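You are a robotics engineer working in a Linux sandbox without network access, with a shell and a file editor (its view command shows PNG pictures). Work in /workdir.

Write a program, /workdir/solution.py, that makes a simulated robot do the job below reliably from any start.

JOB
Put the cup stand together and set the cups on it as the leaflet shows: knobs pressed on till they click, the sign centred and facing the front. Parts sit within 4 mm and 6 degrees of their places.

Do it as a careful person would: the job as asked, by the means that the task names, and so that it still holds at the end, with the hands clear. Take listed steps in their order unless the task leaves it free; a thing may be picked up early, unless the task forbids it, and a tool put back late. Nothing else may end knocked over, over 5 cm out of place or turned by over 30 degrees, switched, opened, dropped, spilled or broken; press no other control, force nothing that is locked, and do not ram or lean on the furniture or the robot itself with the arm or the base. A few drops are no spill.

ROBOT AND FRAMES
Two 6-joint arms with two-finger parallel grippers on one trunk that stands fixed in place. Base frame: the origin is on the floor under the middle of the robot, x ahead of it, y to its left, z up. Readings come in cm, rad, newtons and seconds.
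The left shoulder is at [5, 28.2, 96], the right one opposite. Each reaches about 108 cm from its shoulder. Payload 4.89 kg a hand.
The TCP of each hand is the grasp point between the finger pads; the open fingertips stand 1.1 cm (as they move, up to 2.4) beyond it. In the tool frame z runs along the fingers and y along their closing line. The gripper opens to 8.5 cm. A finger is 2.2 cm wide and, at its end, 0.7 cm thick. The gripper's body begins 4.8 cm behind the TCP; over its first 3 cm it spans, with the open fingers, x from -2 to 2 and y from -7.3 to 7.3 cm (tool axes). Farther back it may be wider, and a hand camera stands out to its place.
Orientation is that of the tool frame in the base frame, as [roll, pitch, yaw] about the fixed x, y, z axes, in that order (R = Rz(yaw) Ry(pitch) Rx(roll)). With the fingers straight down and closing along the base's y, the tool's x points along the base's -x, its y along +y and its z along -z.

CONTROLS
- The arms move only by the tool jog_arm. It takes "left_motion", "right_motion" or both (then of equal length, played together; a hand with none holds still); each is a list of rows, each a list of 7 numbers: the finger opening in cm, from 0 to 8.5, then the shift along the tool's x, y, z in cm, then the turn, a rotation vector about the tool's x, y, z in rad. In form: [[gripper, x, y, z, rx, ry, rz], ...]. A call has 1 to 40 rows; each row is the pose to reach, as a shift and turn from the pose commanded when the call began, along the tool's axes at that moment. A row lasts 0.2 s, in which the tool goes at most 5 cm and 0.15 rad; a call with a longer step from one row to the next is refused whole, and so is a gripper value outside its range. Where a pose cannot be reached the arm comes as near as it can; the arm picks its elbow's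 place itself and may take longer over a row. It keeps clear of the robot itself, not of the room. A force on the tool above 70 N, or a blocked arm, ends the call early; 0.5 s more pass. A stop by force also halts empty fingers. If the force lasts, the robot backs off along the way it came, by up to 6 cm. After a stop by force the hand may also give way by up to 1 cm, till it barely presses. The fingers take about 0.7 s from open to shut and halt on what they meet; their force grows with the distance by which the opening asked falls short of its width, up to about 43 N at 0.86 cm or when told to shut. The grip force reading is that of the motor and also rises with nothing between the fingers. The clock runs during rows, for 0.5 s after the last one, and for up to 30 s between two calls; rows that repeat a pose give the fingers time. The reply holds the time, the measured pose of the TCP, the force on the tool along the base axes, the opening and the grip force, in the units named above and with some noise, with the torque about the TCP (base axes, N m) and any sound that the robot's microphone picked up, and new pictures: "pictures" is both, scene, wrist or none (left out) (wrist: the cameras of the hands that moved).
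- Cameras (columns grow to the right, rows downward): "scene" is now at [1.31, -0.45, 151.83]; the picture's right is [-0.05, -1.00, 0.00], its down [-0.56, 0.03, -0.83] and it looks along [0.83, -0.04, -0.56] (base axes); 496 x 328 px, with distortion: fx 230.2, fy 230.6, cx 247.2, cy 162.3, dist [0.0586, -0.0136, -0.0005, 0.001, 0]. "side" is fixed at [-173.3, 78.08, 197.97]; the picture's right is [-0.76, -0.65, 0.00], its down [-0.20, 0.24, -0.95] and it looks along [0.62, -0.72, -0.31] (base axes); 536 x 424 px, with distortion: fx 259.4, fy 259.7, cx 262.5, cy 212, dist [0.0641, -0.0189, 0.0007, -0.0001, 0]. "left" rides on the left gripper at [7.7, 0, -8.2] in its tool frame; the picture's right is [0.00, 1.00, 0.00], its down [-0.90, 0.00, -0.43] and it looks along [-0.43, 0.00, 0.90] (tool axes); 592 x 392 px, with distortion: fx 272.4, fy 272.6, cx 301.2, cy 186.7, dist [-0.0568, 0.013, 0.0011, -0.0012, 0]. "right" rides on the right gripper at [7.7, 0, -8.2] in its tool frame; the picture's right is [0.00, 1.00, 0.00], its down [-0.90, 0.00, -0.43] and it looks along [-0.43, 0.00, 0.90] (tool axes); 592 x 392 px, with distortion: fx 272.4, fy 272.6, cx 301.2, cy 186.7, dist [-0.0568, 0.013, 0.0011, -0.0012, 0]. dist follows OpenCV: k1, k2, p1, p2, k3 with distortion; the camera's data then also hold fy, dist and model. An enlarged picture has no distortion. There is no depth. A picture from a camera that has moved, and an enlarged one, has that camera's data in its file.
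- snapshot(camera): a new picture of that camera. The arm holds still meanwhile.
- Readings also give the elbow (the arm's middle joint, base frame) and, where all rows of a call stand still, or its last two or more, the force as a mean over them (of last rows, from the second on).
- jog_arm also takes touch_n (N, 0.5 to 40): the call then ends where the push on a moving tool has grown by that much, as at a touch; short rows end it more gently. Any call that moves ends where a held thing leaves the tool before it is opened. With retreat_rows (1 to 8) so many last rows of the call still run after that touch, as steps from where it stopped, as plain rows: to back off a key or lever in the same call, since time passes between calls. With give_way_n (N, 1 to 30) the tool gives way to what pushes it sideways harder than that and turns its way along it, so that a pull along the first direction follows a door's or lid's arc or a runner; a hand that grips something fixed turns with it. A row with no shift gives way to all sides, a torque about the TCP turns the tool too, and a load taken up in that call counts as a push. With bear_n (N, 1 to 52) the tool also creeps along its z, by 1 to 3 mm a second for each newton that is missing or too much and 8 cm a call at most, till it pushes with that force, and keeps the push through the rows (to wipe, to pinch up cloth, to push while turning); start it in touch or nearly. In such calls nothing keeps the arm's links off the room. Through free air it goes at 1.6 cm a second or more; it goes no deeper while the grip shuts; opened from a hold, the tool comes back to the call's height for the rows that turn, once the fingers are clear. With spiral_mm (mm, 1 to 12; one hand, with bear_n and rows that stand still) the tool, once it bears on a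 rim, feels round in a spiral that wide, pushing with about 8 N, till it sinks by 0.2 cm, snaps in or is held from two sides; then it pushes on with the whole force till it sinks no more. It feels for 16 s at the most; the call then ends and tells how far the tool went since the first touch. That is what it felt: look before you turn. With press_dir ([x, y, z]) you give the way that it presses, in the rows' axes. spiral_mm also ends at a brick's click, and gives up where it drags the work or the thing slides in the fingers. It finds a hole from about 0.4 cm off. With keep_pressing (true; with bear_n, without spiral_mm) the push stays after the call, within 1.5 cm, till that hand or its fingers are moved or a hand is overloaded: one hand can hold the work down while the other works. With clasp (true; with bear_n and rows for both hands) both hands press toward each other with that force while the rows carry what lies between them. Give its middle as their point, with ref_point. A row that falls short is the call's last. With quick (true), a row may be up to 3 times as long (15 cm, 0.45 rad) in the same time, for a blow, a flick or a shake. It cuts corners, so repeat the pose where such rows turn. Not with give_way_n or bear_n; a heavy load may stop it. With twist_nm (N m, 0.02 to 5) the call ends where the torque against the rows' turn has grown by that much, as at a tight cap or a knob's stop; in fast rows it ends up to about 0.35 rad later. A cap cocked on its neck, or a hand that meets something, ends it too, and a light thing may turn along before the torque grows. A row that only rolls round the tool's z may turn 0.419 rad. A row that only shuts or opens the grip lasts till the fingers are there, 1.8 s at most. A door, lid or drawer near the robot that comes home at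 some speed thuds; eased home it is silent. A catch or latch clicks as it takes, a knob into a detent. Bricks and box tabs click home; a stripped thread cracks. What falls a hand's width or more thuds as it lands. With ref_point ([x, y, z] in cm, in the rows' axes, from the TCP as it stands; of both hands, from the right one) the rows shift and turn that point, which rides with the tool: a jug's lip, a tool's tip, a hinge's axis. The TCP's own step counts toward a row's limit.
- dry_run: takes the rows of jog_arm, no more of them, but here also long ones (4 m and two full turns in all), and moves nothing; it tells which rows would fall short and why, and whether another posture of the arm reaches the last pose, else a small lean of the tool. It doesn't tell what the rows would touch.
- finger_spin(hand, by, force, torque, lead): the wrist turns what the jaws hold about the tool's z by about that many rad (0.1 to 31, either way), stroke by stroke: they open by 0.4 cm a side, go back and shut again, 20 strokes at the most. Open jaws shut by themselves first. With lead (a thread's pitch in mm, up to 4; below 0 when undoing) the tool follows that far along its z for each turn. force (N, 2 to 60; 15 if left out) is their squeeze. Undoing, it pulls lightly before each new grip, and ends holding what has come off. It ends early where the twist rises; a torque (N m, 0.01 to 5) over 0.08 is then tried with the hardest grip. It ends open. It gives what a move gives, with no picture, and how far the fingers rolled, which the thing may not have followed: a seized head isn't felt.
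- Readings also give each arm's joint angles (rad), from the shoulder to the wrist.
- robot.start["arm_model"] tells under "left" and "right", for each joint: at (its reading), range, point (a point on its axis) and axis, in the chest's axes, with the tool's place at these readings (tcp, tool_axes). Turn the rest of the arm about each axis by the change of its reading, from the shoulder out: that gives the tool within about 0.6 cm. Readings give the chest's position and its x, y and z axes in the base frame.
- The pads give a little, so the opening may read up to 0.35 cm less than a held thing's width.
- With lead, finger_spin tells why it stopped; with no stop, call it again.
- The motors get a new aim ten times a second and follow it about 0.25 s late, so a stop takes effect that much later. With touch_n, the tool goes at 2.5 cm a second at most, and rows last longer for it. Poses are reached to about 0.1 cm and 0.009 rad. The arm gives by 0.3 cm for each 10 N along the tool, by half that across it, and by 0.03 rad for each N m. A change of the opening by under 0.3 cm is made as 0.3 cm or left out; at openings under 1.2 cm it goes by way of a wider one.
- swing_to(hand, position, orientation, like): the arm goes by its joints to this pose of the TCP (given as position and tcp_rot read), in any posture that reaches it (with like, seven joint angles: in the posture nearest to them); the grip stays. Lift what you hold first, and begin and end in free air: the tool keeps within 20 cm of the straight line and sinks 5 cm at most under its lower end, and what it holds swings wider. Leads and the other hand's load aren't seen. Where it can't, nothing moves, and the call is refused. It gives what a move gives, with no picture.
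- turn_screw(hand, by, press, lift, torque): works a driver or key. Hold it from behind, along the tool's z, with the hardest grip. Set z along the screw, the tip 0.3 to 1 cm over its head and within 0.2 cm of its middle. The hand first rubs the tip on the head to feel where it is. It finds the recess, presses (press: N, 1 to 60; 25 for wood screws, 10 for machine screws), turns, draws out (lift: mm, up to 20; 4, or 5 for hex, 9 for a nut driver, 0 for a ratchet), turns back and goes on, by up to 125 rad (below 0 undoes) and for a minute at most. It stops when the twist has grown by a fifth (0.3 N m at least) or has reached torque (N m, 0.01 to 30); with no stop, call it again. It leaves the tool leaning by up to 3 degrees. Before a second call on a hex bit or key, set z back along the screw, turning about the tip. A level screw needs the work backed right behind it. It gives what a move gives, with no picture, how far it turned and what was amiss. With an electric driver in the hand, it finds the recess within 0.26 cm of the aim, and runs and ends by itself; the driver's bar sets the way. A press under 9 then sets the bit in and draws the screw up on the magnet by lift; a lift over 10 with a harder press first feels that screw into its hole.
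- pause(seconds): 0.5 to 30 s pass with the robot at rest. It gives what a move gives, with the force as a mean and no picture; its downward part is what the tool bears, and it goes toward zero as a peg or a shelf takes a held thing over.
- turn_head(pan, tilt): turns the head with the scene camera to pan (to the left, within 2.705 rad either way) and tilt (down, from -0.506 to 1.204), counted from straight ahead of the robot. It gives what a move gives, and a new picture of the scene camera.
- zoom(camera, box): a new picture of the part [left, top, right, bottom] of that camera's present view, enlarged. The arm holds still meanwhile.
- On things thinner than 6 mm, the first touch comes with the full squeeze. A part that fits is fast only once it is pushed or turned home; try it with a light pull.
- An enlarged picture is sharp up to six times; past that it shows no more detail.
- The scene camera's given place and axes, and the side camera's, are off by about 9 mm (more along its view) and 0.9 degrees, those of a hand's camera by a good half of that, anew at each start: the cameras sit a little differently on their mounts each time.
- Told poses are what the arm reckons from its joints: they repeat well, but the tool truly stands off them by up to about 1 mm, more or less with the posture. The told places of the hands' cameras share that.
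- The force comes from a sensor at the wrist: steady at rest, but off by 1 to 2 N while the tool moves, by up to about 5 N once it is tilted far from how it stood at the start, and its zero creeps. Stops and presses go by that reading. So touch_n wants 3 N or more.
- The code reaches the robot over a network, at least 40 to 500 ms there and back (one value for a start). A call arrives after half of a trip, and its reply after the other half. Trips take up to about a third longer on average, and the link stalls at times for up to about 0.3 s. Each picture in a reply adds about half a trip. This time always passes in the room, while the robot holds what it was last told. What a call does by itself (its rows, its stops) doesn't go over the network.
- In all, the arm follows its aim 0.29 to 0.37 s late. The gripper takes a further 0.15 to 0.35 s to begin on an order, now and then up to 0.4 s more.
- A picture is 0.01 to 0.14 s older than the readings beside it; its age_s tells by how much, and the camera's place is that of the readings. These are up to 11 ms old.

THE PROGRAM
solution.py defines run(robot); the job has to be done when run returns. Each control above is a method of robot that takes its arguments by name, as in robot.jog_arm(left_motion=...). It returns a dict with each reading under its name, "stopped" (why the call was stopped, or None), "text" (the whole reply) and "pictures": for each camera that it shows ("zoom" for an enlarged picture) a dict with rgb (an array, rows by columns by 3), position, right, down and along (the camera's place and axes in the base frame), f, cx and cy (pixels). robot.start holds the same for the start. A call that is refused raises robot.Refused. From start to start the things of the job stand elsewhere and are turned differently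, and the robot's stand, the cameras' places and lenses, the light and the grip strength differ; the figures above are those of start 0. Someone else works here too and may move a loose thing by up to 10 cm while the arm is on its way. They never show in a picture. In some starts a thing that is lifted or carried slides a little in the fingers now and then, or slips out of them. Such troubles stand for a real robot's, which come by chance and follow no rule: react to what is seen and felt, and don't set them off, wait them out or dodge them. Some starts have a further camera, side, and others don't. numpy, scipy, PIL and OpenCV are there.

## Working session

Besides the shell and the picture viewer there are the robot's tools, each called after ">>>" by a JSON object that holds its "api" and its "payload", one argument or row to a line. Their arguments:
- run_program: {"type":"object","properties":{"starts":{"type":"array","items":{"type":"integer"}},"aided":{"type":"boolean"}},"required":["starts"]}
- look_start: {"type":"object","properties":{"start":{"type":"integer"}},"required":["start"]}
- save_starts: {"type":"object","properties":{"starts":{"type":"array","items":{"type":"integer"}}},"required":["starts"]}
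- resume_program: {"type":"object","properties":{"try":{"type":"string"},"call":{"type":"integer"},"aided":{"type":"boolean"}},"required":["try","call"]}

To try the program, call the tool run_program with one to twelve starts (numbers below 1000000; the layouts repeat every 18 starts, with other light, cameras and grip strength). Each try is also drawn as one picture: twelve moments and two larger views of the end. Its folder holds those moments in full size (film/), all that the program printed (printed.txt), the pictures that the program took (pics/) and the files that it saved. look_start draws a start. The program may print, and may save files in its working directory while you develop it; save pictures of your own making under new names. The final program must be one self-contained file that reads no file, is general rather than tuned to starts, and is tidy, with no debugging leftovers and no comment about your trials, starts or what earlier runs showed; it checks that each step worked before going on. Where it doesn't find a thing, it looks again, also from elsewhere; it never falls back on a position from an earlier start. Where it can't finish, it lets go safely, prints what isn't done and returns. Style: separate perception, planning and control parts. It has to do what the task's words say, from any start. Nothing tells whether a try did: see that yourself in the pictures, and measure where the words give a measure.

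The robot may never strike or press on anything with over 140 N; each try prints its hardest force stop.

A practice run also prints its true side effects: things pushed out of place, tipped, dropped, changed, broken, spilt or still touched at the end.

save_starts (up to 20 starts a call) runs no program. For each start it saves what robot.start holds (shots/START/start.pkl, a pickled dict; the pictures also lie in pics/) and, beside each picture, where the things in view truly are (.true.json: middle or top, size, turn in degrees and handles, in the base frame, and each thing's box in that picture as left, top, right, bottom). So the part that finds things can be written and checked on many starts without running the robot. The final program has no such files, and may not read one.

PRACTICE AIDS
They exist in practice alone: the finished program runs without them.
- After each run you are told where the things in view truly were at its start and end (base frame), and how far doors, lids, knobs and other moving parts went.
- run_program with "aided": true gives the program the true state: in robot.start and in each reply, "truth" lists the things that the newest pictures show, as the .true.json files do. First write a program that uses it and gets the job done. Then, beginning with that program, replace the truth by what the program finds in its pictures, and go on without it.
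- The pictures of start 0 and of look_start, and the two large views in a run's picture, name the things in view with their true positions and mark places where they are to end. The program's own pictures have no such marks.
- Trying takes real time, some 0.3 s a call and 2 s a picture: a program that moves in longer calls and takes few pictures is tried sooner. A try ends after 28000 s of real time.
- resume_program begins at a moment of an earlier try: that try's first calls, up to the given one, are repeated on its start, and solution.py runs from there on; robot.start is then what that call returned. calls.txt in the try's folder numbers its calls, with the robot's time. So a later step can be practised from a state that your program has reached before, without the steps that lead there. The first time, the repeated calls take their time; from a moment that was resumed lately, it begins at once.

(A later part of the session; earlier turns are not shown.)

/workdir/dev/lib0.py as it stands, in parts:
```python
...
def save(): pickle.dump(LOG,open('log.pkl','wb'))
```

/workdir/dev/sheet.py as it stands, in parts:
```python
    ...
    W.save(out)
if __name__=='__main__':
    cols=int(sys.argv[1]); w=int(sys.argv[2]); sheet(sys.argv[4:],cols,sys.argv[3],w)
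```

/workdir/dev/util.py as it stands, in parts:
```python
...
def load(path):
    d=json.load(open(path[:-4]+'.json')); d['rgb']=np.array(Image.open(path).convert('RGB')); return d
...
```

View /tmp/v.png

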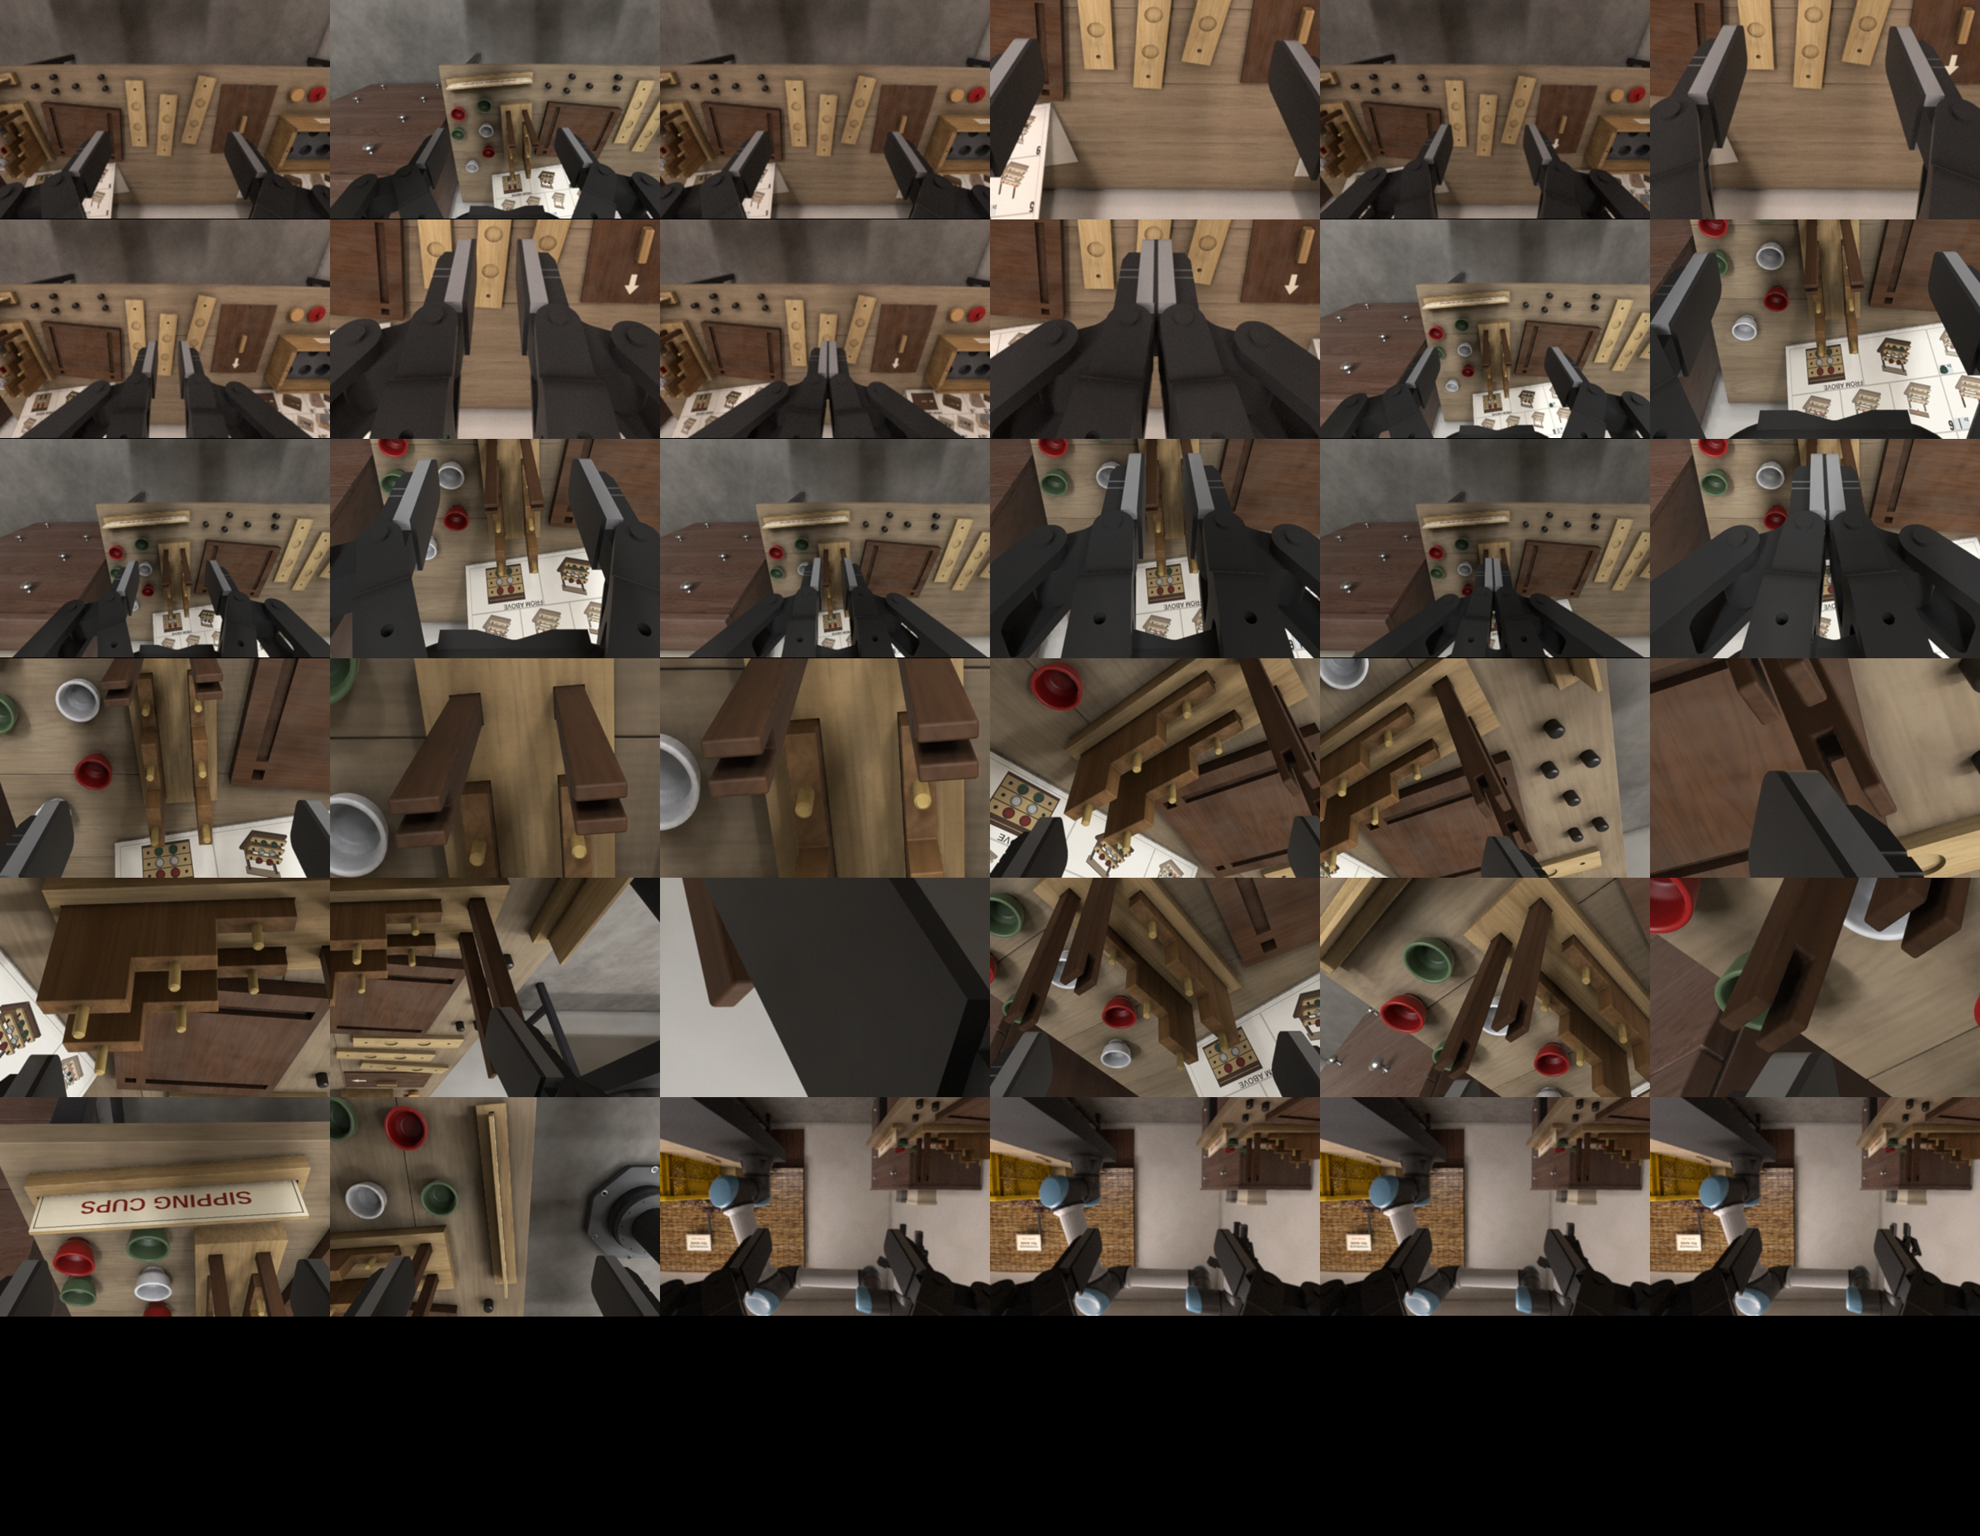

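```bash
mkdir -p /workdir/dev/src; cd /workdir; cat > dev/fit0.py <<'EOF'
import sys; sys.path.insert(0,'/workdir/dev')
import numpy as np, cv2, math, pickle, glob
from PIL import Image
from scipy.spatial.transform import Rotation as Rot
np.set_printoptions(precision=3,suppress=True,linewidth=200)
def pose(p=(0,0,0),R=None):
    T=np.eye(4); T[:3,3]=p
    if R is not None: T[:3,:3]=R
    return T
def tw(v): return pose(v[:3],Rot.from_rotvec(v[3:]).as_matrix())
def ap(T,P): return P@T[:3,:3].T+T[:3,3]
def flat(x,y,z,yaw): return tw(np.array([x,y,z,0,0,yaw]))
class View:
    def __init__(s,d):
        s.d=d; s.rgb=d['rgb']; s.img=cv2.GaussianBlur(d['rgb'].astype(np.float32),(0,0),.7)
        R=np.array([d['right'],d['down'],d['along']]).T; u,_,v=np.linalg.svd(R)
        s.T=pose(d['position'],u@v); s.f=d['f']; s.c=np.array([d['cx'],d['cy']]); s.dist=d.get('dist'); s.fy=d.get('fy',s.f)
    def px(s,q,off=0):
        x=q[:,0]/q[:,2]; y=q[:,1]/q[:,2]
        if s.dist is not None:
            k1,k2,p1,p2,k3=s.dist; r2=x*x+y*y; k=1+k1*r2+k2*r2*r2
            x,y=x*k+2*p1*x*y+p2*(r2+2*x*x), y*k+p1*(r2+2*y*y)+2*p2*x*y
        return np.stack([s.f*x,s.fy*y],1)+s.c+off
def seg(a,b,step=.8):
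    a=np.array(a,float); b=np.array(b,float); L=np.linalg.norm(b-a); n=max(1,int(L/step))
    t=(np.arange(n)+.5)/n*(1-.2/L)+.1/L
    return np.hstack([a+t[:,None]*(b-a),np.tile((b-a)/n*.4,(n,1))])
def rect(cx,cy,w,h,z,step=.8):
    c=[(cx-w/2,cy-h/2,z),(cx+w/2,cy-h/2,z),(cx+w/2,cy+h/2,z),(cx-w/2,cy+h/2,z)]
    return np.vstack([seg(c[i],c[(i+1)%4],step) for i in range(4)])
def hit(eye,P,T,half):
    Ti=np.linalg.inv(T); o=ap(Ti,eye[None])[0]; d=ap(Ti,P)-o; d[np.abs(d)<1e-9]=1e-9
    t1=(-half-o)/d; t2=(half-o)/d
    lo=np.minimum(t1,t2).max(1); hi=np.maximum(t1,t2).min(1)
    return (lo<hi)&(lo<1)&(hi>0)
def fingers(d):
    T=pose(d['p'],d['R']); w=d['open']/2; tip=2.4-5.7+math.sqrt(5.7**2-(w-.63)**2)
    o=[]
    for s in(-1,1):
        o.append((T@pose([0,s*(w+.6),tip-2]),np.array([1.8,1.2,2.7])))
        o.append((T@pose([0,s*(w/2+3.3),tip-7]),np.array([2.6,4,4.3])))
    return o
def search(v,uv,tv,rad,pol):
    L=np.linalg.norm(tv,axis=1); n=np.stack([tv[:,1],-tv[:,0]],1)/L[:,None]
    o=np.arange(-rad-1,rad+1.01,.5); a=np.linspace(-1,1,7)
    G=uv[:,None,None]+o[None,:,None,None]*n[:,None,None]+a[None,None,:,None]*tv[:,None,None]
    G=G.astype(np.float32).reshape(len(uv),-1,2)
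    S=cv2.remap(v.img,G[...,0],G[...,1],cv2.INTER_CUBIC,borderMode=cv2.BORDER_REPLICATE).reshape(len(uv),len(o),7,3).mean(2)
    g=(S[:,2:]-S[:,:-2]); o=o[1:-1]
    m=np.linalg.norm(g,axis=2); m=np.where(pol[:,None]*g.sum(2)<0,0,m)
    pk=np.zeros_like(m); pk[:,1:-1]=m[:,1:-1]*(m[:,1:-1]>=m[:,2:])*(m[:,1:-1]>m[:,:-2])
    i=np.clip((pk*np.exp(-.5*(o/(rad*.6))**2)).argmax(1),1,len(o)-2); r=np.arange(len(uv))
    l,c,h=m[r,i-1],m[r,i],m[r,i+1]
    return n,o[i]+.25*(l-h)/np.minimum(l-2*c+h,-1e-6),pk[r,i]
def fit(x0,fn,views,rads,prior=None,occ=None,show=None,minstr=1.5,off=0):
    """fn(x,k)->(E Nx6 world, pol, Tcam)"""
    x=np.array(x0,float); prior=np.full(len(x),1e3) if prior is None else np.array(prior,float)
    for rad in rads:
        obs=[]
        for k,v in enumerate(views):
            E,pol,T=fn(x,k); Ti=np.linalg.inv(T); uv=v.px(ap(Ti,E[:,:3]),off); tv=v.px(ap(Ti,E[:,:3]+E[:,3:]),off)-uv
            ok=(uv>rad+3).all(1)&(uv<np.array(v.rgb.shape[1::-1])-rad-3).all(1)&(np.linalg.norm(tv,axis=1)>.5)
            for Tb,h in fingers(v.d)+(occ(x) if occ else []): ok&=~hit(T[:3,3],E[:,:3],Tb,h)
            idx=np.where(ok)[0]; n,o,s=search(v,uv[idx],tv[idx],rad,pol[idx]); g=s>minstr
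            obs.append((idx[g],n[g],uv[idx][g]+n[g]*o[g,None],np.minimum(s[g]/5,1)))
        def res(x):
            out=[]
            for k,v in enumerate(views):
                E,_,T=fn(x,k); idx,n,m,_=obs[k]
                out.append(((v.px(ap(np.linalg.inv(T),E[idx,:3]),off)-m)*n).sum(1))
            return np.concatenate(out)
        w0=np.concatenate([o[3] for o in obs])
        for it in range(5):
            r=res(x); J=np.stack([(res(x+1e-4*e)-r)/1e-4 for e in np.eye(len(x))],1)
            sc=max(.3,rad/3/(1+it*.5)); w=w0/(1+(r/sc)**2)/.25
            H=J.T@(J*w[:,None])+np.diag(prior**-2.); x=x-np.linalg.solve(H,J.T@(w*r)+(x-x0)/prior**2)
    r=res(x); print('n',len(r),'med',np.median(np.abs(r)).round(3),'inl',(np.abs(r)<1).mean().round(2))
    if show:
        ims=[]
        for k,v in enumerate(views):
            im=cv2.resize(v.rgb,None,fx=2,fy=2,interpolation=cv2.INTER_CUBIC); im=(255*(im/255)**.7).astype(np.uint8); E,_,T=fn(x,k); idx,n,m,_=obs[k]
            uv=v.px(ap(np.linalg.inv(T),E[idx,:3]),off); rr=((uv-m)*n).sum(1)
            for p,q in zip(uv,rr): cv2.circle(im,tuple(np.round((p*2+.5)*16).astype(int)),24,(0,255,0) if abs(q)<1 else (255,0,0),-1,cv2.LINE_AA,4)
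            ims.append(cv2.resize(im,(990,657),interpolation=cv2.INTER_AREA))
        if len(ims)%2: ims.append(ims[0]*0)
        Image.fromarray(np.vstack([np.hstack(ims[i:i+2]) for i in range(0,len(ims),2)])).save(show)
    return x,np.sqrt(np.diag(np.linalg.inv(H)))
EOF
cat > dev/cal0.py <<'EOF'
from fit0 import *
L=pickle.load(open('/workdir/runs/006_start0/log.pkl','rb'))
def model(g):
    sw,sl,sy,hw,hy,sx=g
    E=[rect(0,0,26.96,23.46,-.02)]+[rect(s*sx,sy,sw,sl,0) if 0 else rect(0,0,1.65,18.05,0)*[sw/1.65,sl/18.05,1,1,1,1]+[s*sx,sy,0,0,0,0] for s in(-1,1)]+[rect(0,0,1.65,1.65,0,.5)*[hw/1.65,hw/1.65,1,1,1,1]+[s*sx,hy,0,0,0,0] for s in(-1,1)]
    return np.vstack(E),np.concatenate([np.zeros(len(E[0]))]+[np.full(len(e),-1.) for e in E[1:]])
cal={}
for side in('left','right'):
  V=[View(d) for d in L if d['tag']=='base' and d['side']==side]
  g0=np.array([1.65,18.05,-1.5,1.65,9.7,10])
  def wE(T,E): return np.hstack([ap(T,E[:,:3]),E[:,3:]@T[:3,:3].T])
  for off in (0,-.5):
    def fn(x,k):
        E,pol=model(g0); return wE(flat(*x[:4]),E),pol,V[k].T@tw(x[4:10])
    x,s=fit([84.8,-2.9,75,math.radians(-96),0,0,0,0,0,0],fn,V,[16,12,8,5,3,2],off=off)
    print(side,off,x,np.degrees(x[[3,7,8,9]]),s[:7])
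  def fn2(x,k):
    E,pol=model(x[10:16]); return wE(flat(*x[:4]),E),pol,V[k].T@tw(x[4:10])
  x2,s=fit(np.r_[x,g0],fn2,V,[3,2],show='/tmp/v.png'); print(x2)
  cal[side]=x2[4:10]
  for k in range(len(V)):
    def fn3(y,_):
        E,pol=model(x2[10:]); return wE(flat(*x2[:4])@tw(y),E),pol,V[k].T@tw(x2[4:10])
    y,s=fit(np.zeros(6),fn3,V[k:k+1],[3,2]); print('   ',y[:3],np.degrees(y[3:]))
pickle.dump(cal,open('/tmp/cal.pkl','wb'))
EOF
cd dev; python3 cal0.py
```

```text
n 980 med 0.249 inl 0.96
left 0 [84.856 -2.851 75.013 -1.667  0.06   0.328  0.459  0.006 -0.004 -0.007] [-95.539   0.323  -0.223  -0.424] [0.005 0.005 0.015 0.001 0.022 0.013 0.013]
n 986 med 0.264 inl 0.96
left -0.5 [84.859 -2.845 74.975 -1.666  0.006  0.294  0.488  0.006 -0.003 -0.008] [-95.443   0.362  -0.183  -0.481] [0.005 0.005 0.016 0.001 0.022 0.014 0.013]
n 981 med 0.16 inl 0.96
[84.866 -2.857 75.006 -1.669  0.059  0.337  0.498  0.006 -0.004 -0.006  1.643 18.034 -1.499  1.589  9.692  9.977]
n 166 med 0.092 inl 0.99
    [-0.002 -0.015 -0.006] [-0.004 -0.033 -0.014]
n 204 med 0.11 inl 1.0
    [-0.001 -0.005  0.003] [ 0.075 -0.047  0.026]
n 211 med 0.117 inl 0.98
    [ 0.045 -0.122  0.141] [ 0.194 -0.151 -0.078]
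n 228 med 0.141 inl 1.0
    [ 0.004  0.007 -0.011] [-0.027 -0.013 -0.039]
n 170 med 0.106 inl 0.99
    [ 0.007  0.024 -0.007] [-0.02   0.016 -0.017]
n 817 med 0.225 inl 0.93
right 0 [84.598 -2.754 75.411 -1.655 -0.513  0.654 -0.683  0.001  0.01  -0.006] [-94.812   0.049   0.56   -0.352] [0.005 0.005 0.017 0.001 0.026 0.017 0.015]
n 821 med 0.233 inl 0.93
right -0.5 [84.595 -2.752 75.387 -1.653 -0.585  0.627 -0.66   0.002  0.011 -0.007] [-94.69    0.087   0.618  -0.42 ] [0.005 0.005 0.017 0.001 0.026 0.017 0.014]
n 870 med 0.138 inl 0.93
[84.734 -2.873 75.109 -1.663 -0.412  0.448 -0.43   0.001  0.003 -0.001  1.65  18.055 -1.488  1.603  9.699  9.983]
n 150 med 0.087 inl 0.99
    [ 0.01   0.071 -0.019] [-0.064  0.015  0.013]
n 181 med 0.053 inl 1.0
    [ 0.004 -0.002  0.026] [-0.076  0.112  0.002]
n 201 med 0.109 inl 0.99
    [-0.     0.089 -0.036] [-0.014 -0.073 -0.006]
n 220 med 0.079 inl 0.99
    [-0.001 -0.002 -0.003] [-0.033  0.003  0.008]
n 178 med 0.088 inl 0.98
    [-0.007  0.065 -0.021] [-0.049  0.064 -0.002]
```

View /tmp/v.png

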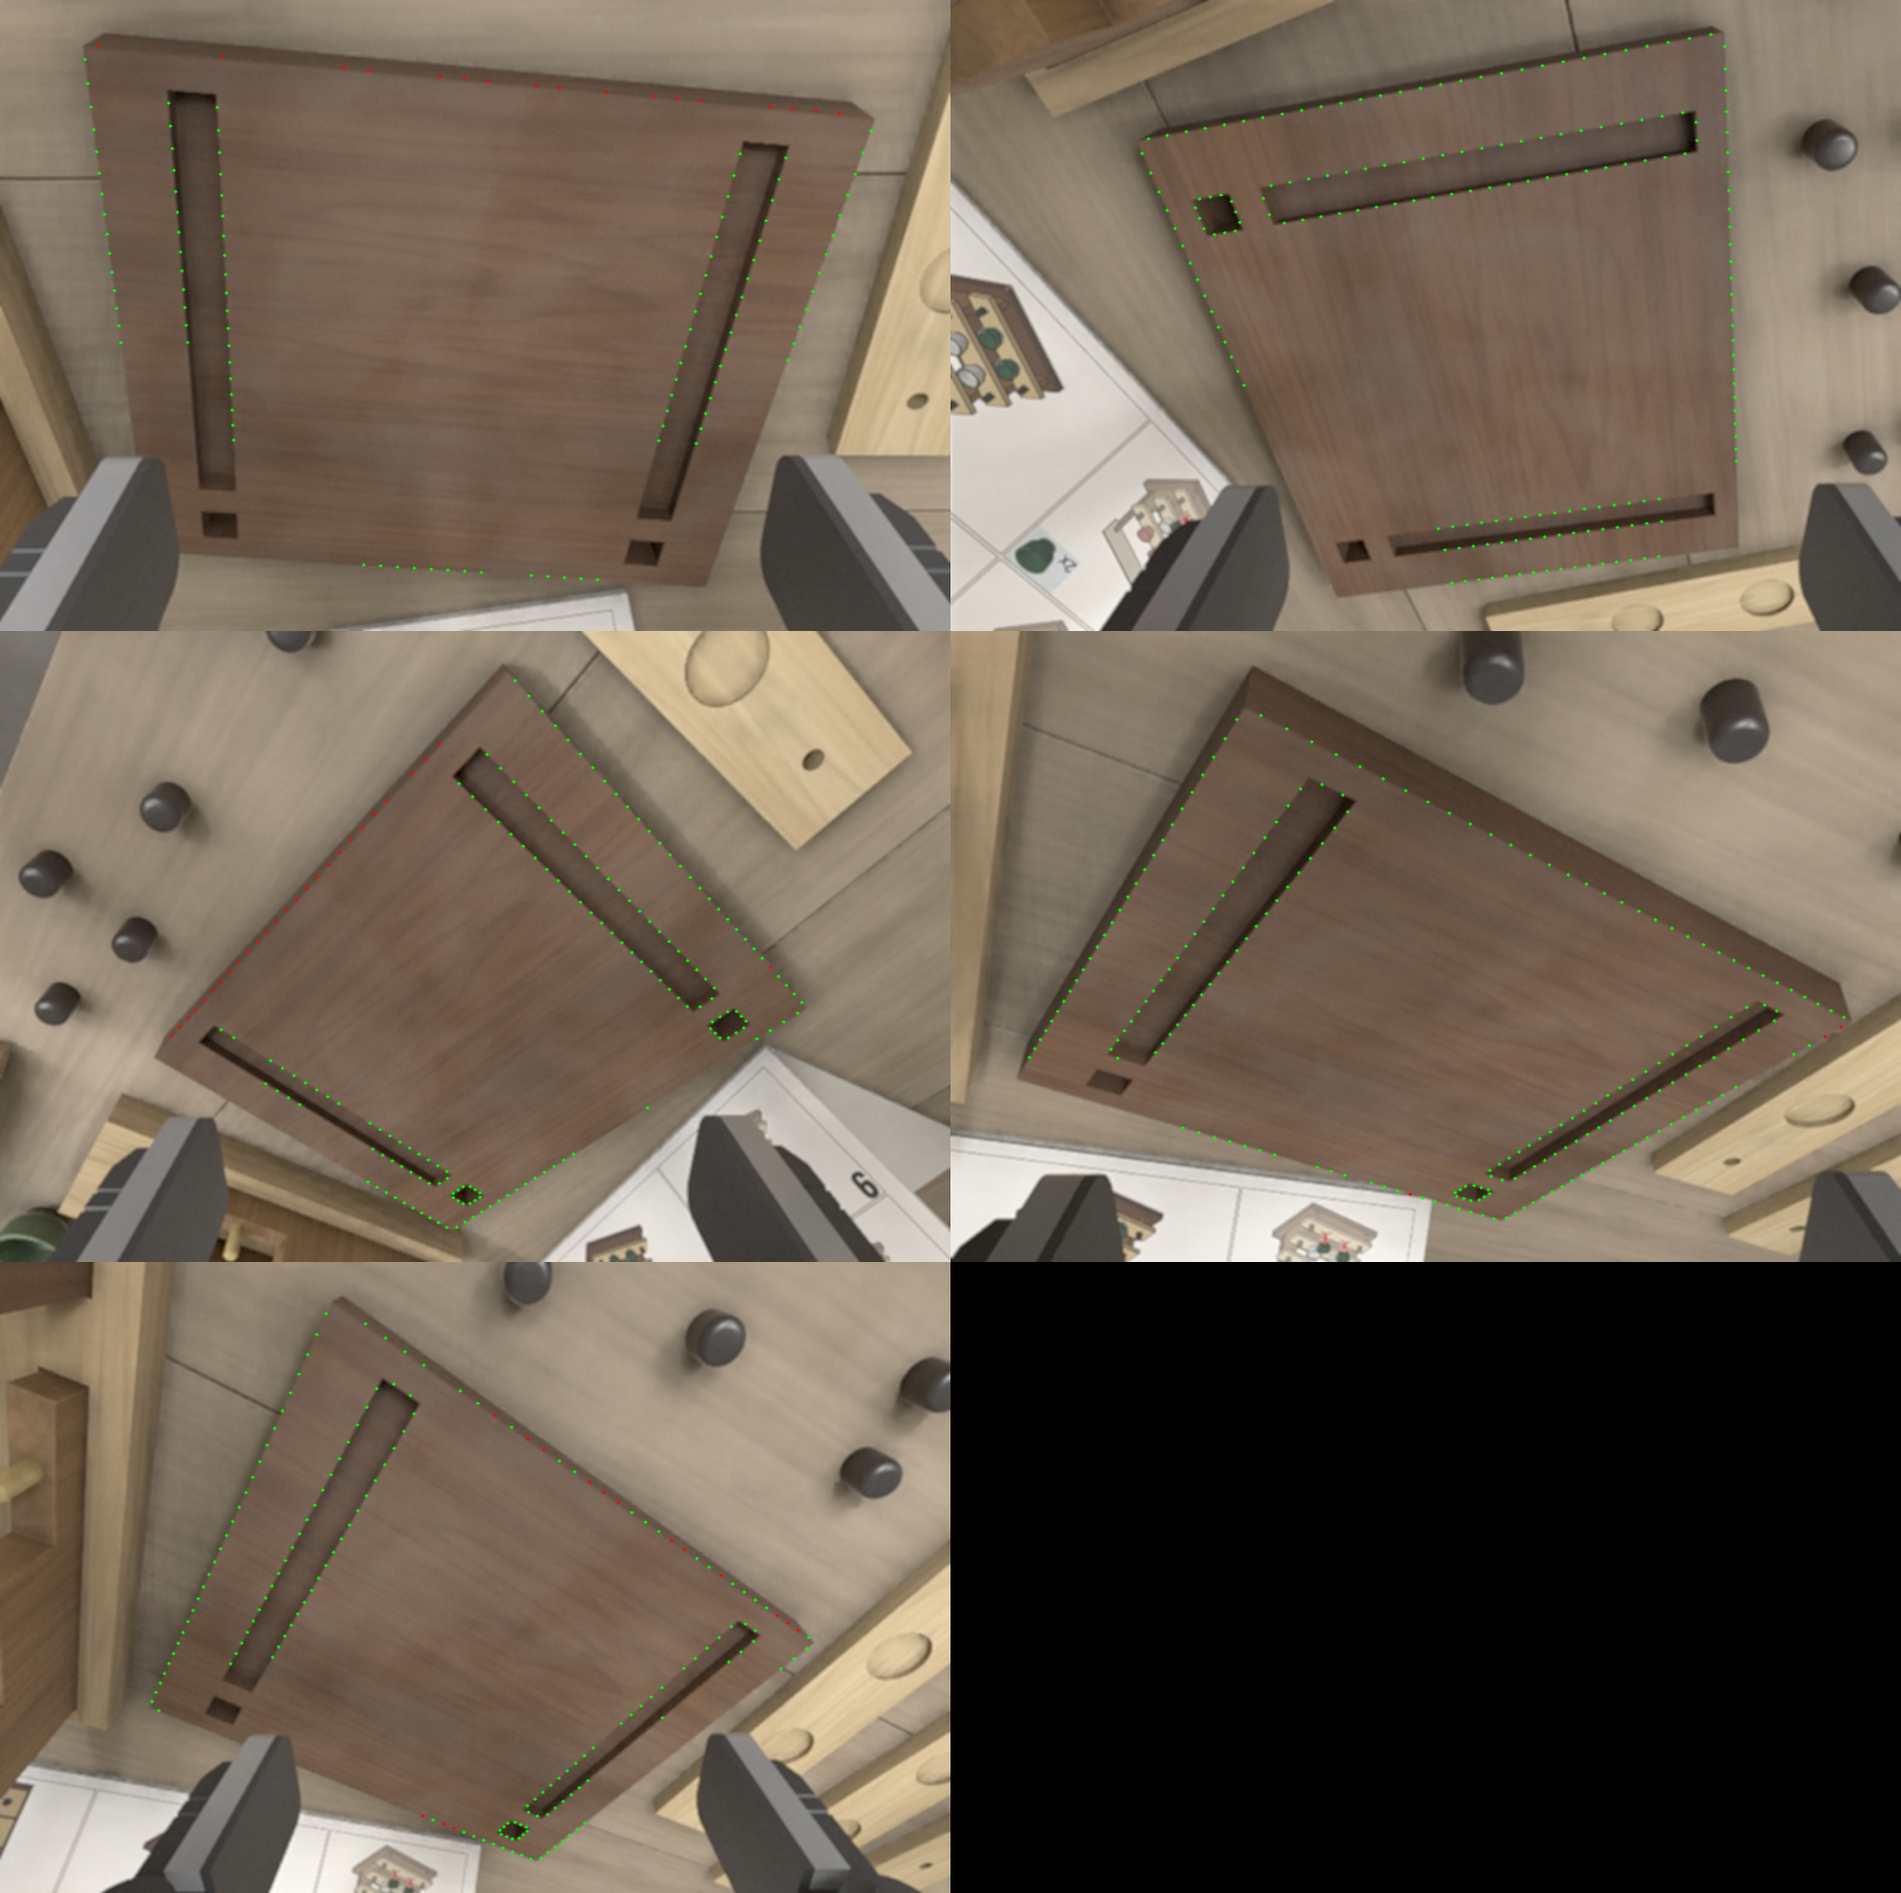

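```bash
cd /workdir/dev; cat > src/a_geometry.py <<'EOF'
"""Puts the cup stand together and sets the cups on it.

Lengths are in cm, angles in rad, forces in N.  A pose is a 4 x 4 matrix.
The file has five parts: geometry, perception, planning, control and the job.
"""
import itertools
import math
from dataclasses import dataclass, field

import cv2
import numpy as np
from scipy.spatial.transform import Rotation

# =============================================================================
# GEOMETRY
# =============================================================================

UP = np.array([0.0, 0.0, 1.0])


def pose(position=(0, 0, 0), rotation=None):
    matrix = np.eye(4)
    matrix[:3, 3] = position
    if rotation is not None:
        matrix[:3, :3] = rotation
    return matrix


def turn(vector):
    """The rotation matrix of a rotation vector."""
    return cv2.Rodrigues(np.asarray(vector, float))[0]


def turn_vector(rotation):
    return Rotation.from_matrix(rotation).as_rotvec()


def twist(vector):
    """The pose of a shift and a rotation vector."""
    return pose(vector[:3], turn(vector[3:6]))


def shift(x=0.0, y=0.0, z=0.0):
    return pose((x, y, z))


def upright(x, y, z, yaw=0.0):
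    return pose((x, y, z), turn((0, 0, yaw)))


def inverse(matrix):
    return pose(-matrix[:3, :3].T @ matrix[:3, 3], matrix[:3, :3].T)


def apply(matrix, points):
    return np.asarray(points, float) @ matrix[:3, :3].T + matrix[:3, 3]


def yaw_of(matrix):
    return math.atan2(matrix[1, 0], matrix[0, 0])


def lean_of(matrix):
    return math.acos(min(1.0, matrix[2, 2]))


def wrap(angle, period=2 * math.pi):
    return (angle + period / 2) % period - period / 2


def norm(vector):
    return float(np.linalg.norm(vector))


def unit(vectors):
    vectors = np.asarray(vectors, float)
    return vectors / np.maximum(np.linalg.norm(vectors, axis=-1, keepdims=True), 1e-9)


def apart(a, b):
    """The distance between two poses, seen from above."""
    return norm(a[:2, 3] - b[:2, 3])


@dataclass
class Box:
    """A solid box: the pose of its middle and half of its size."""
    pose: np.ndarray
    half: np.ndarray

    @staticmethod
    def span(x, y, z):
        low, high = np.array([x, y, z], float).T
        return Box(pose((low + high) / 2), np.abs(high - low) / 2)

    def moved(self, matrix):
        return Box(matrix @ self.pose, self.half)

    def grown(self, margin):
        return Box(self.pose, self.half + margin)

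    def corners(self):
        return apply(self.pose, np.array(list(itertools.product((-1, 1), repeat=3))) * self.half)

    def skin(self, spacing):
        """Points all over the surface."""
        axes = [np.linspace(-1, 1, max(2, math.ceil(2 * h / spacing) + 1)) for h in self.half]
        grid = np.stack(np.meshgrid(*axes), -1).reshape(-1, 3)
        return apply(self.pose, grid[(np.abs(grid) == 1).any(1)] * self.half)

    def distance(self, points):
        """Distance of points from the surface, below zero inside."""
        out = np.abs((points - self.pose[:3, 3]) @ self.pose[:3, :3]) - self.half
        return np.linalg.norm(np.maximum(out, 0), axis=-1) + np.minimum(out.max(-1), 0)

    def hides(self, eye, points):
        """For each point, whether the box lies between it and the eye."""
        start = (eye - self.pose[:3, 3]) @ self.pose[:3, :3]
        ray = (points - eye) @ self.pose[:3, :3]
        ray = np.where(np.abs(ray) < 1e-9, 1e-9, ray)
        a, b = (-self.half - start) / ray, (self.half - start) / ray
        enter, leave = np.minimum(a, b).max(-1), np.maximum(a, b).min(-1)
        return (enter < leave) & (enter < 1) & (leave > 0)


# An edge sample is one row: its middle, half of its extent, the normals of the
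# two faces that meet there, a vector to its outer side, the tone of that side
# (1 lighter, -1 darker, 0 either) and its weight.
MID, EXTENT, FACE_A, FACE_B, OUTWARD = (slice(k, k + 3) for k in range(0, 15, 3))
TONE, WEIGHT = 15, 16


def edge(a, b, face_a, face_b, outward=None, tone=0, weight=1.0, step=0.8):
    a, b = np.array(a, float), np.array(b, float)
    length = norm(b - a)
    count = max(1, round(length / step))
    trim = min(0.12 / length, 0.2)
    rows = np.zeros((count, 17))
    rows[:, MID] = a + (trim + (np.arange(count)[:, None] + 0.5) / count * (1 - 2 * trim)) * (b - a)
    rows[:, EXTENT] = (b - a) * (1 - 2 * trim) / count * 0.45
    rows[:, FACE_A], rows[:, FACE_B] = face_a, face_b
    rows[:, OUTWARD] = unit(np.add(face_a, face_b) if outward is None else outward)
    rows[:, TONE], rows[:, WEIGHT] = tone, weight
    return rows


def prism_edges(outline, axis, low, high, tone=0, step=0.8, bevel=0.0):
    """Edges of an anticlockwise outline that is drawn out along a coordinate axis."""
    def lift(point, height):
        return np.roll([height, *point], axis)

    rows = []
    outline = np.array(outline, float)
    ways = unit(np.roll(outline, -1, 0) - outline)
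    faces = [lift((way[1], -way[0]), 0) for way in ways]
    for k, (a, b) in enumerate(zip(outline, np.roll(outline, -1, 0))):
        for height, sign in ((low, -1), (high, 1)):
            rows.append(edge(lift(a, height), lift(b, height), faces[k], lift((0, 0), sign), None, tone, 1, step))
        if ways[k - 1, 0] * ways[k, 1] > ways[k - 1, 1] * ways[k, 0]:
            rows.append(edge(lift(a, low), lift(a, high), faces[k - 1], faces[k], None, tone, 1, step))
    rows = np.vstack(rows)
    rows[:, MID] -= bevel * rows[:, OUTWARD]
    return rows


def box_edges(x, y, z, **options):
    return prism_edges([(x[0], y[0]), (x[1], y[0]), (x[1], y[1]), (x[0], y[1])], 2, *z, **options)


def hollow_edges(x, y, z, weight=1.0, step=0.8):
    """The rim of a dark rectangular hollow in an upward face."""
    corners = np.array([(x[0], y[0], z), (x[1], y[0], z), (x[1], y[1], z), (x[0], y[1], z)], float)
    return np.vstack([edge(a, b, UP, UP, np.cross(b - a, UP), 1, weight, step)
                      for a, b in zip(corners, np.roll(corners, -1, 0))])


def ring_edges(centre, radius, wall=0, cap=1, tone=0, weight=1.0, count=20):
    """A level circle: on a flat face, or where a cap meets a wall that faces outward."""
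    angles = (np.arange(count) + 0.5) * 2 * math.pi / count
    out = np.stack([np.cos(angles), np.sin(angles), 0 * angles], 1)
    rows = np.zeros((count, 17))
    rows[:, MID] = np.array(centre) + radius * out
    rows[:, EXTENT] = np.cross(UP, out) * radius * 2 / count
    rows[:, FACE_A] = cap * UP
    rows[:, FACE_B] = out if wall else cap * UP
    rows[:, OUTWARD], rows[:, TONE], rows[:, WEIGHT] = out, tone, weight
    return rows


def lathe_edges(centre, profile, eye, tone=0, weight=1.0, count=28):
    """The outline, seen from the eye, of a convex body turned from (radius, height) pairs."""
    angles = np.arange(48) * 2 * math.pi / 48
    circle = np.stack([np.cos(angles), np.sin(angles), 0 * angles], 1)
    points = np.vstack([np.array(centre) + radius * circle + height * UP for radius, height in profile])
    along = unit(points.mean(0) - eye)
    across = unit(np.cross(along, (0.3, 0.5, 0.1)))
    frame = np.array([across, np.cross(along, across), along])
    seen = (points - eye) @ frame.T
    flat = seen[:, :2] / seen[:, 2:] * 1000
    order = cv2.convexHull(flat.astype(np.float32), returnPoints=False)[:, 0]
    order = np.append(order, order[0])
    way = np.append(0, np.cumsum(np.linalg.norm(np.diff(flat[order], axis=0), axis=1)))

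    def at(offset):
        marks = (np.arange(count) + 0.5 + offset) / count * way[-1]
        return np.stack([np.interp(marks, way, points[order, k]) for k in range(3)], 1)

    rows = np.zeros((count, 17))
    rows[:, MID], rows[:, EXTENT] = at(0), (at(0.3) - at(-0.3)) / 2
    rows[:, FACE_A] = rows[:, FACE_B] = -along
    outward = unit(np.cross(rows[:, EXTENT], rows[:, MID] - eye))
    rows[:, OUTWARD] = outward * np.sign((outward * (rows[:, MID] - points.mean(0))).sum(1))[:, None]
    rows[:, TONE], rows[:, WEIGHT] = tone, weight
    return rows


@dataclass
class Shape:
    """A part's form in its own frame, whose origin is the middle of its underside."""
    name: str
    boxes: list
    edges: np.ndarray = field(default_factory=lambda: np.zeros((0, 17)))
    lathes: list = field(default_factory=list)
    screens: list = None
    symmetry: int = 1

    def __post_init__(self):
        if self.screens is None:
            self.screens = [box.grown(-0.06) for box in self.boxes]
        self.corners = np.vstack([box.corners() for box in self.boxes])
        self.skin = np.vstack([box.skin(1.2) for box in self.boxes])

    def outline(self, eye):
        """The edge samples that show from the eye, which is given in the part's frame."""
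        rows = np.vstack([self.edges] + [lathe_edges(c, profile, eye, *rest) for c, profile, *rest in self.lathes])
        sight = unit(eye - rows[:, MID])
        a, b = (rows[:, FACE_A] * sight).sum(1), (rows[:, FACE_B] * sight).sum(1)
        crease = (a > 0) & (b > 0) & ((rows[:, FACE_A] * rows[:, FACE_B]).sum(1) < 0.9)
        keep = (np.maximum(a, b) > 0) & ~(crease & (np.minimum(a, b) < 0.25))
        rows[crease, TONE] = 0
        rows[crease, WEIGHT] *= 0.3
        for screen in self.screens:
            keep &= ~screen.hides(eye, rows[:, MID])
        return rows[keep]
EOF
cat > meas.py <<'EOF'
from fit0 import *
exec(open('src/a_geometry.py').read())
L=pickle.load(open('/workdir/runs/006_start0/log.pkl','rb'))
def gen(shape,T,Tc,others=()):
    eye=apply(inverse(T),Tc[:3,3]); r=shape.outline(eye)
    return r
def solve(x0,build,views,cal,rads,prior=None,show=None):
    # build(x)-> list of (shape,T)
    x=np.array(x0,float)
    for rad in rads:
        parts=build(x); masks=[]
        def world(parts,k,keep=None):
            Tc=views[k].T@tw(cal); out=[]
            for sh,T in parts:
                eye=apply(inverse(T),Tc[:3,3])
                rows=np.vstack([sh.edges]+[lathe_edges(c,p,eye0[k][len(out)],*rest) for c,p,*rest in sh.lathes])
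                out.append(np.hstack([apply(T,rows[:,MID]),rows[:,EXTENT]@T[:3,:3].T,rows[:,FACE_A]@T[:3,:3].T,rows[:,FACE_B]@T[:3,:3].T]))
            return np.vstack(out),Tc
        eye0=[[apply(inverse(T),(v.T@tw(cal))[:3,3]) for _,T in parts] for v in views]
        for k in range(len(views)):
            W,Tc=world(parts,k); s=unit(Tc[:3,3]-W[:,:3]); a=(W[:,6:9]*s).sum(1); b=(W[:,9:]*s).sum(1)
            keep=(np.maximum(a,b)>0)&~((np.minimum(a,b)>0)&(np.minimum(a,b)<.25))
            for sh,T in parts:
                for sc in sh.screens: keep&=~sc.moved(T).hides(Tc[:3,3],W[:,:3])
            masks.append(keep)
        cache={}
        def fn(y,k):
            key=y.tobytes()
            if key not in cache: cache.clear(); cache[key]=build(y)
            W,Tc=world(cache[key],k); W=W[masks[k]]; return W[:,:6],np.zeros(len(W)),Tc
        x,s=fit(x,fn,views,[rad],prior=prior,show=show if rad==rads[-1] else None)
    return x
def stretch(E,axis,src,dst):
    E=E.copy(); E[:,axis]=np.interp(E[:,axis],src,dst); return E
if __name__=='__main__':
    def base(x):
        E=np.vstack([box_edges((-13.5,13.5),(-11.75,11.75),(0,2))]+[hollow_edges((s-.82,s+.82),(-10.52,7.52),2) for s in(-10,10)]+[hollow_edges((s-.82,s+.82),(8.88,10.52),2,step=.5) for s in(-10,10)])
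        return Shape('base',[Box.span((-13.5,13.5),(-11.75,11.75),(0,2))],E)
    B=base(0); cal={}
    for side in('left','right'):
        V=[View(d) for d in L if d['tag']=='base' and d['side']==side]
        x=np.array([84.8,-2.9,73,math.radians(-96),0,0,0,0,0,0])
        for rad in (16,12,8,5,3,3,2,2):
            rows=[B.outline(apply(inverse(flat(*x[:4])),(v.T@tw(x[4:]))[:3,3])) for v in V]
            def fn(x,k):
                T=flat(*x[:4]); r=rows[k]; flatm=(r[:,TONE]!=0)
                return np.hstack([ap(T,r[:,MID]),r[:,EXTENT]@T[:3,:3].T]),-r[:,TONE],V[k].T@tw(x[4:])
            x,s=fit(x,fn,V,[rad])
        print(side,x,np.degrees(x[[3,7,8,9]])); cal[side]=x[4:]
    pickle.dump(cal,open('/tmp/cal.pkl','wb'))
    V=[View(d) for d in L if d['tag']=='sides']
    out=[(-9,0),(9,0),(9,9.8),(3,9.8),(3,6.8),(-3,6.8),(-3,3.8),(-9,3.8)]
    E0=prism_edges(out,0,-.8,.8); E0=E0[E0[:,2]>1]
    def sides(x):
        h1,h2,h3,ph,pr,w,l=x[8:]
        E=stretch(E0,2,[0,3.8,6.8,9.8],[0,h1,h2,h3]); E[:,0]*=w/1.6; E[:,1]*=l/18
        sh=Shape('side',[Box.span((-.8,.8),(y,9),(0,h)) for y,h in((-9,h1),(-3,h2),(3,h3))],E,[((0,y,h),[(pr,0),(pr,ph-.05),(pr-.05,ph)]) for y,h in((-6,h1),(0,h2),(6,h3))])
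        return [(sh,flat(x[0],x[1],74.5,x[2])),(sh,flat(x[3],x[4],74.5,x[5]))]
    x=solve([87.8,-22.4,-1.5,88.2,-28,-1.5,0,0,3.8,6.8,9.8,2.4,.4,1.6,18],sides,V,cal['right'],[8,6,4,3,2],prior=[1]*15,show='/tmp/v.png'); print(x)
EOF
python3 meas.py | grep -v "^n "
```

```text
left [84.857 -2.855 73.017 -1.668  0.041  0.324  0.415  0.005 -0.004 -0.007] [-95.575   0.305  -0.203  -0.381]
right [84.769 -2.909 72.999 -1.667 -0.319  0.367 -0.429  0.001 -0.     0.002] [-95.51    0.042  -0.005   0.135]
[ 87.71  -22.32   -1.497  88.132 -27.907  -1.497   0.      0.      3.574   6.476   9.98    2.177   0.393   1.573  17.939]
```

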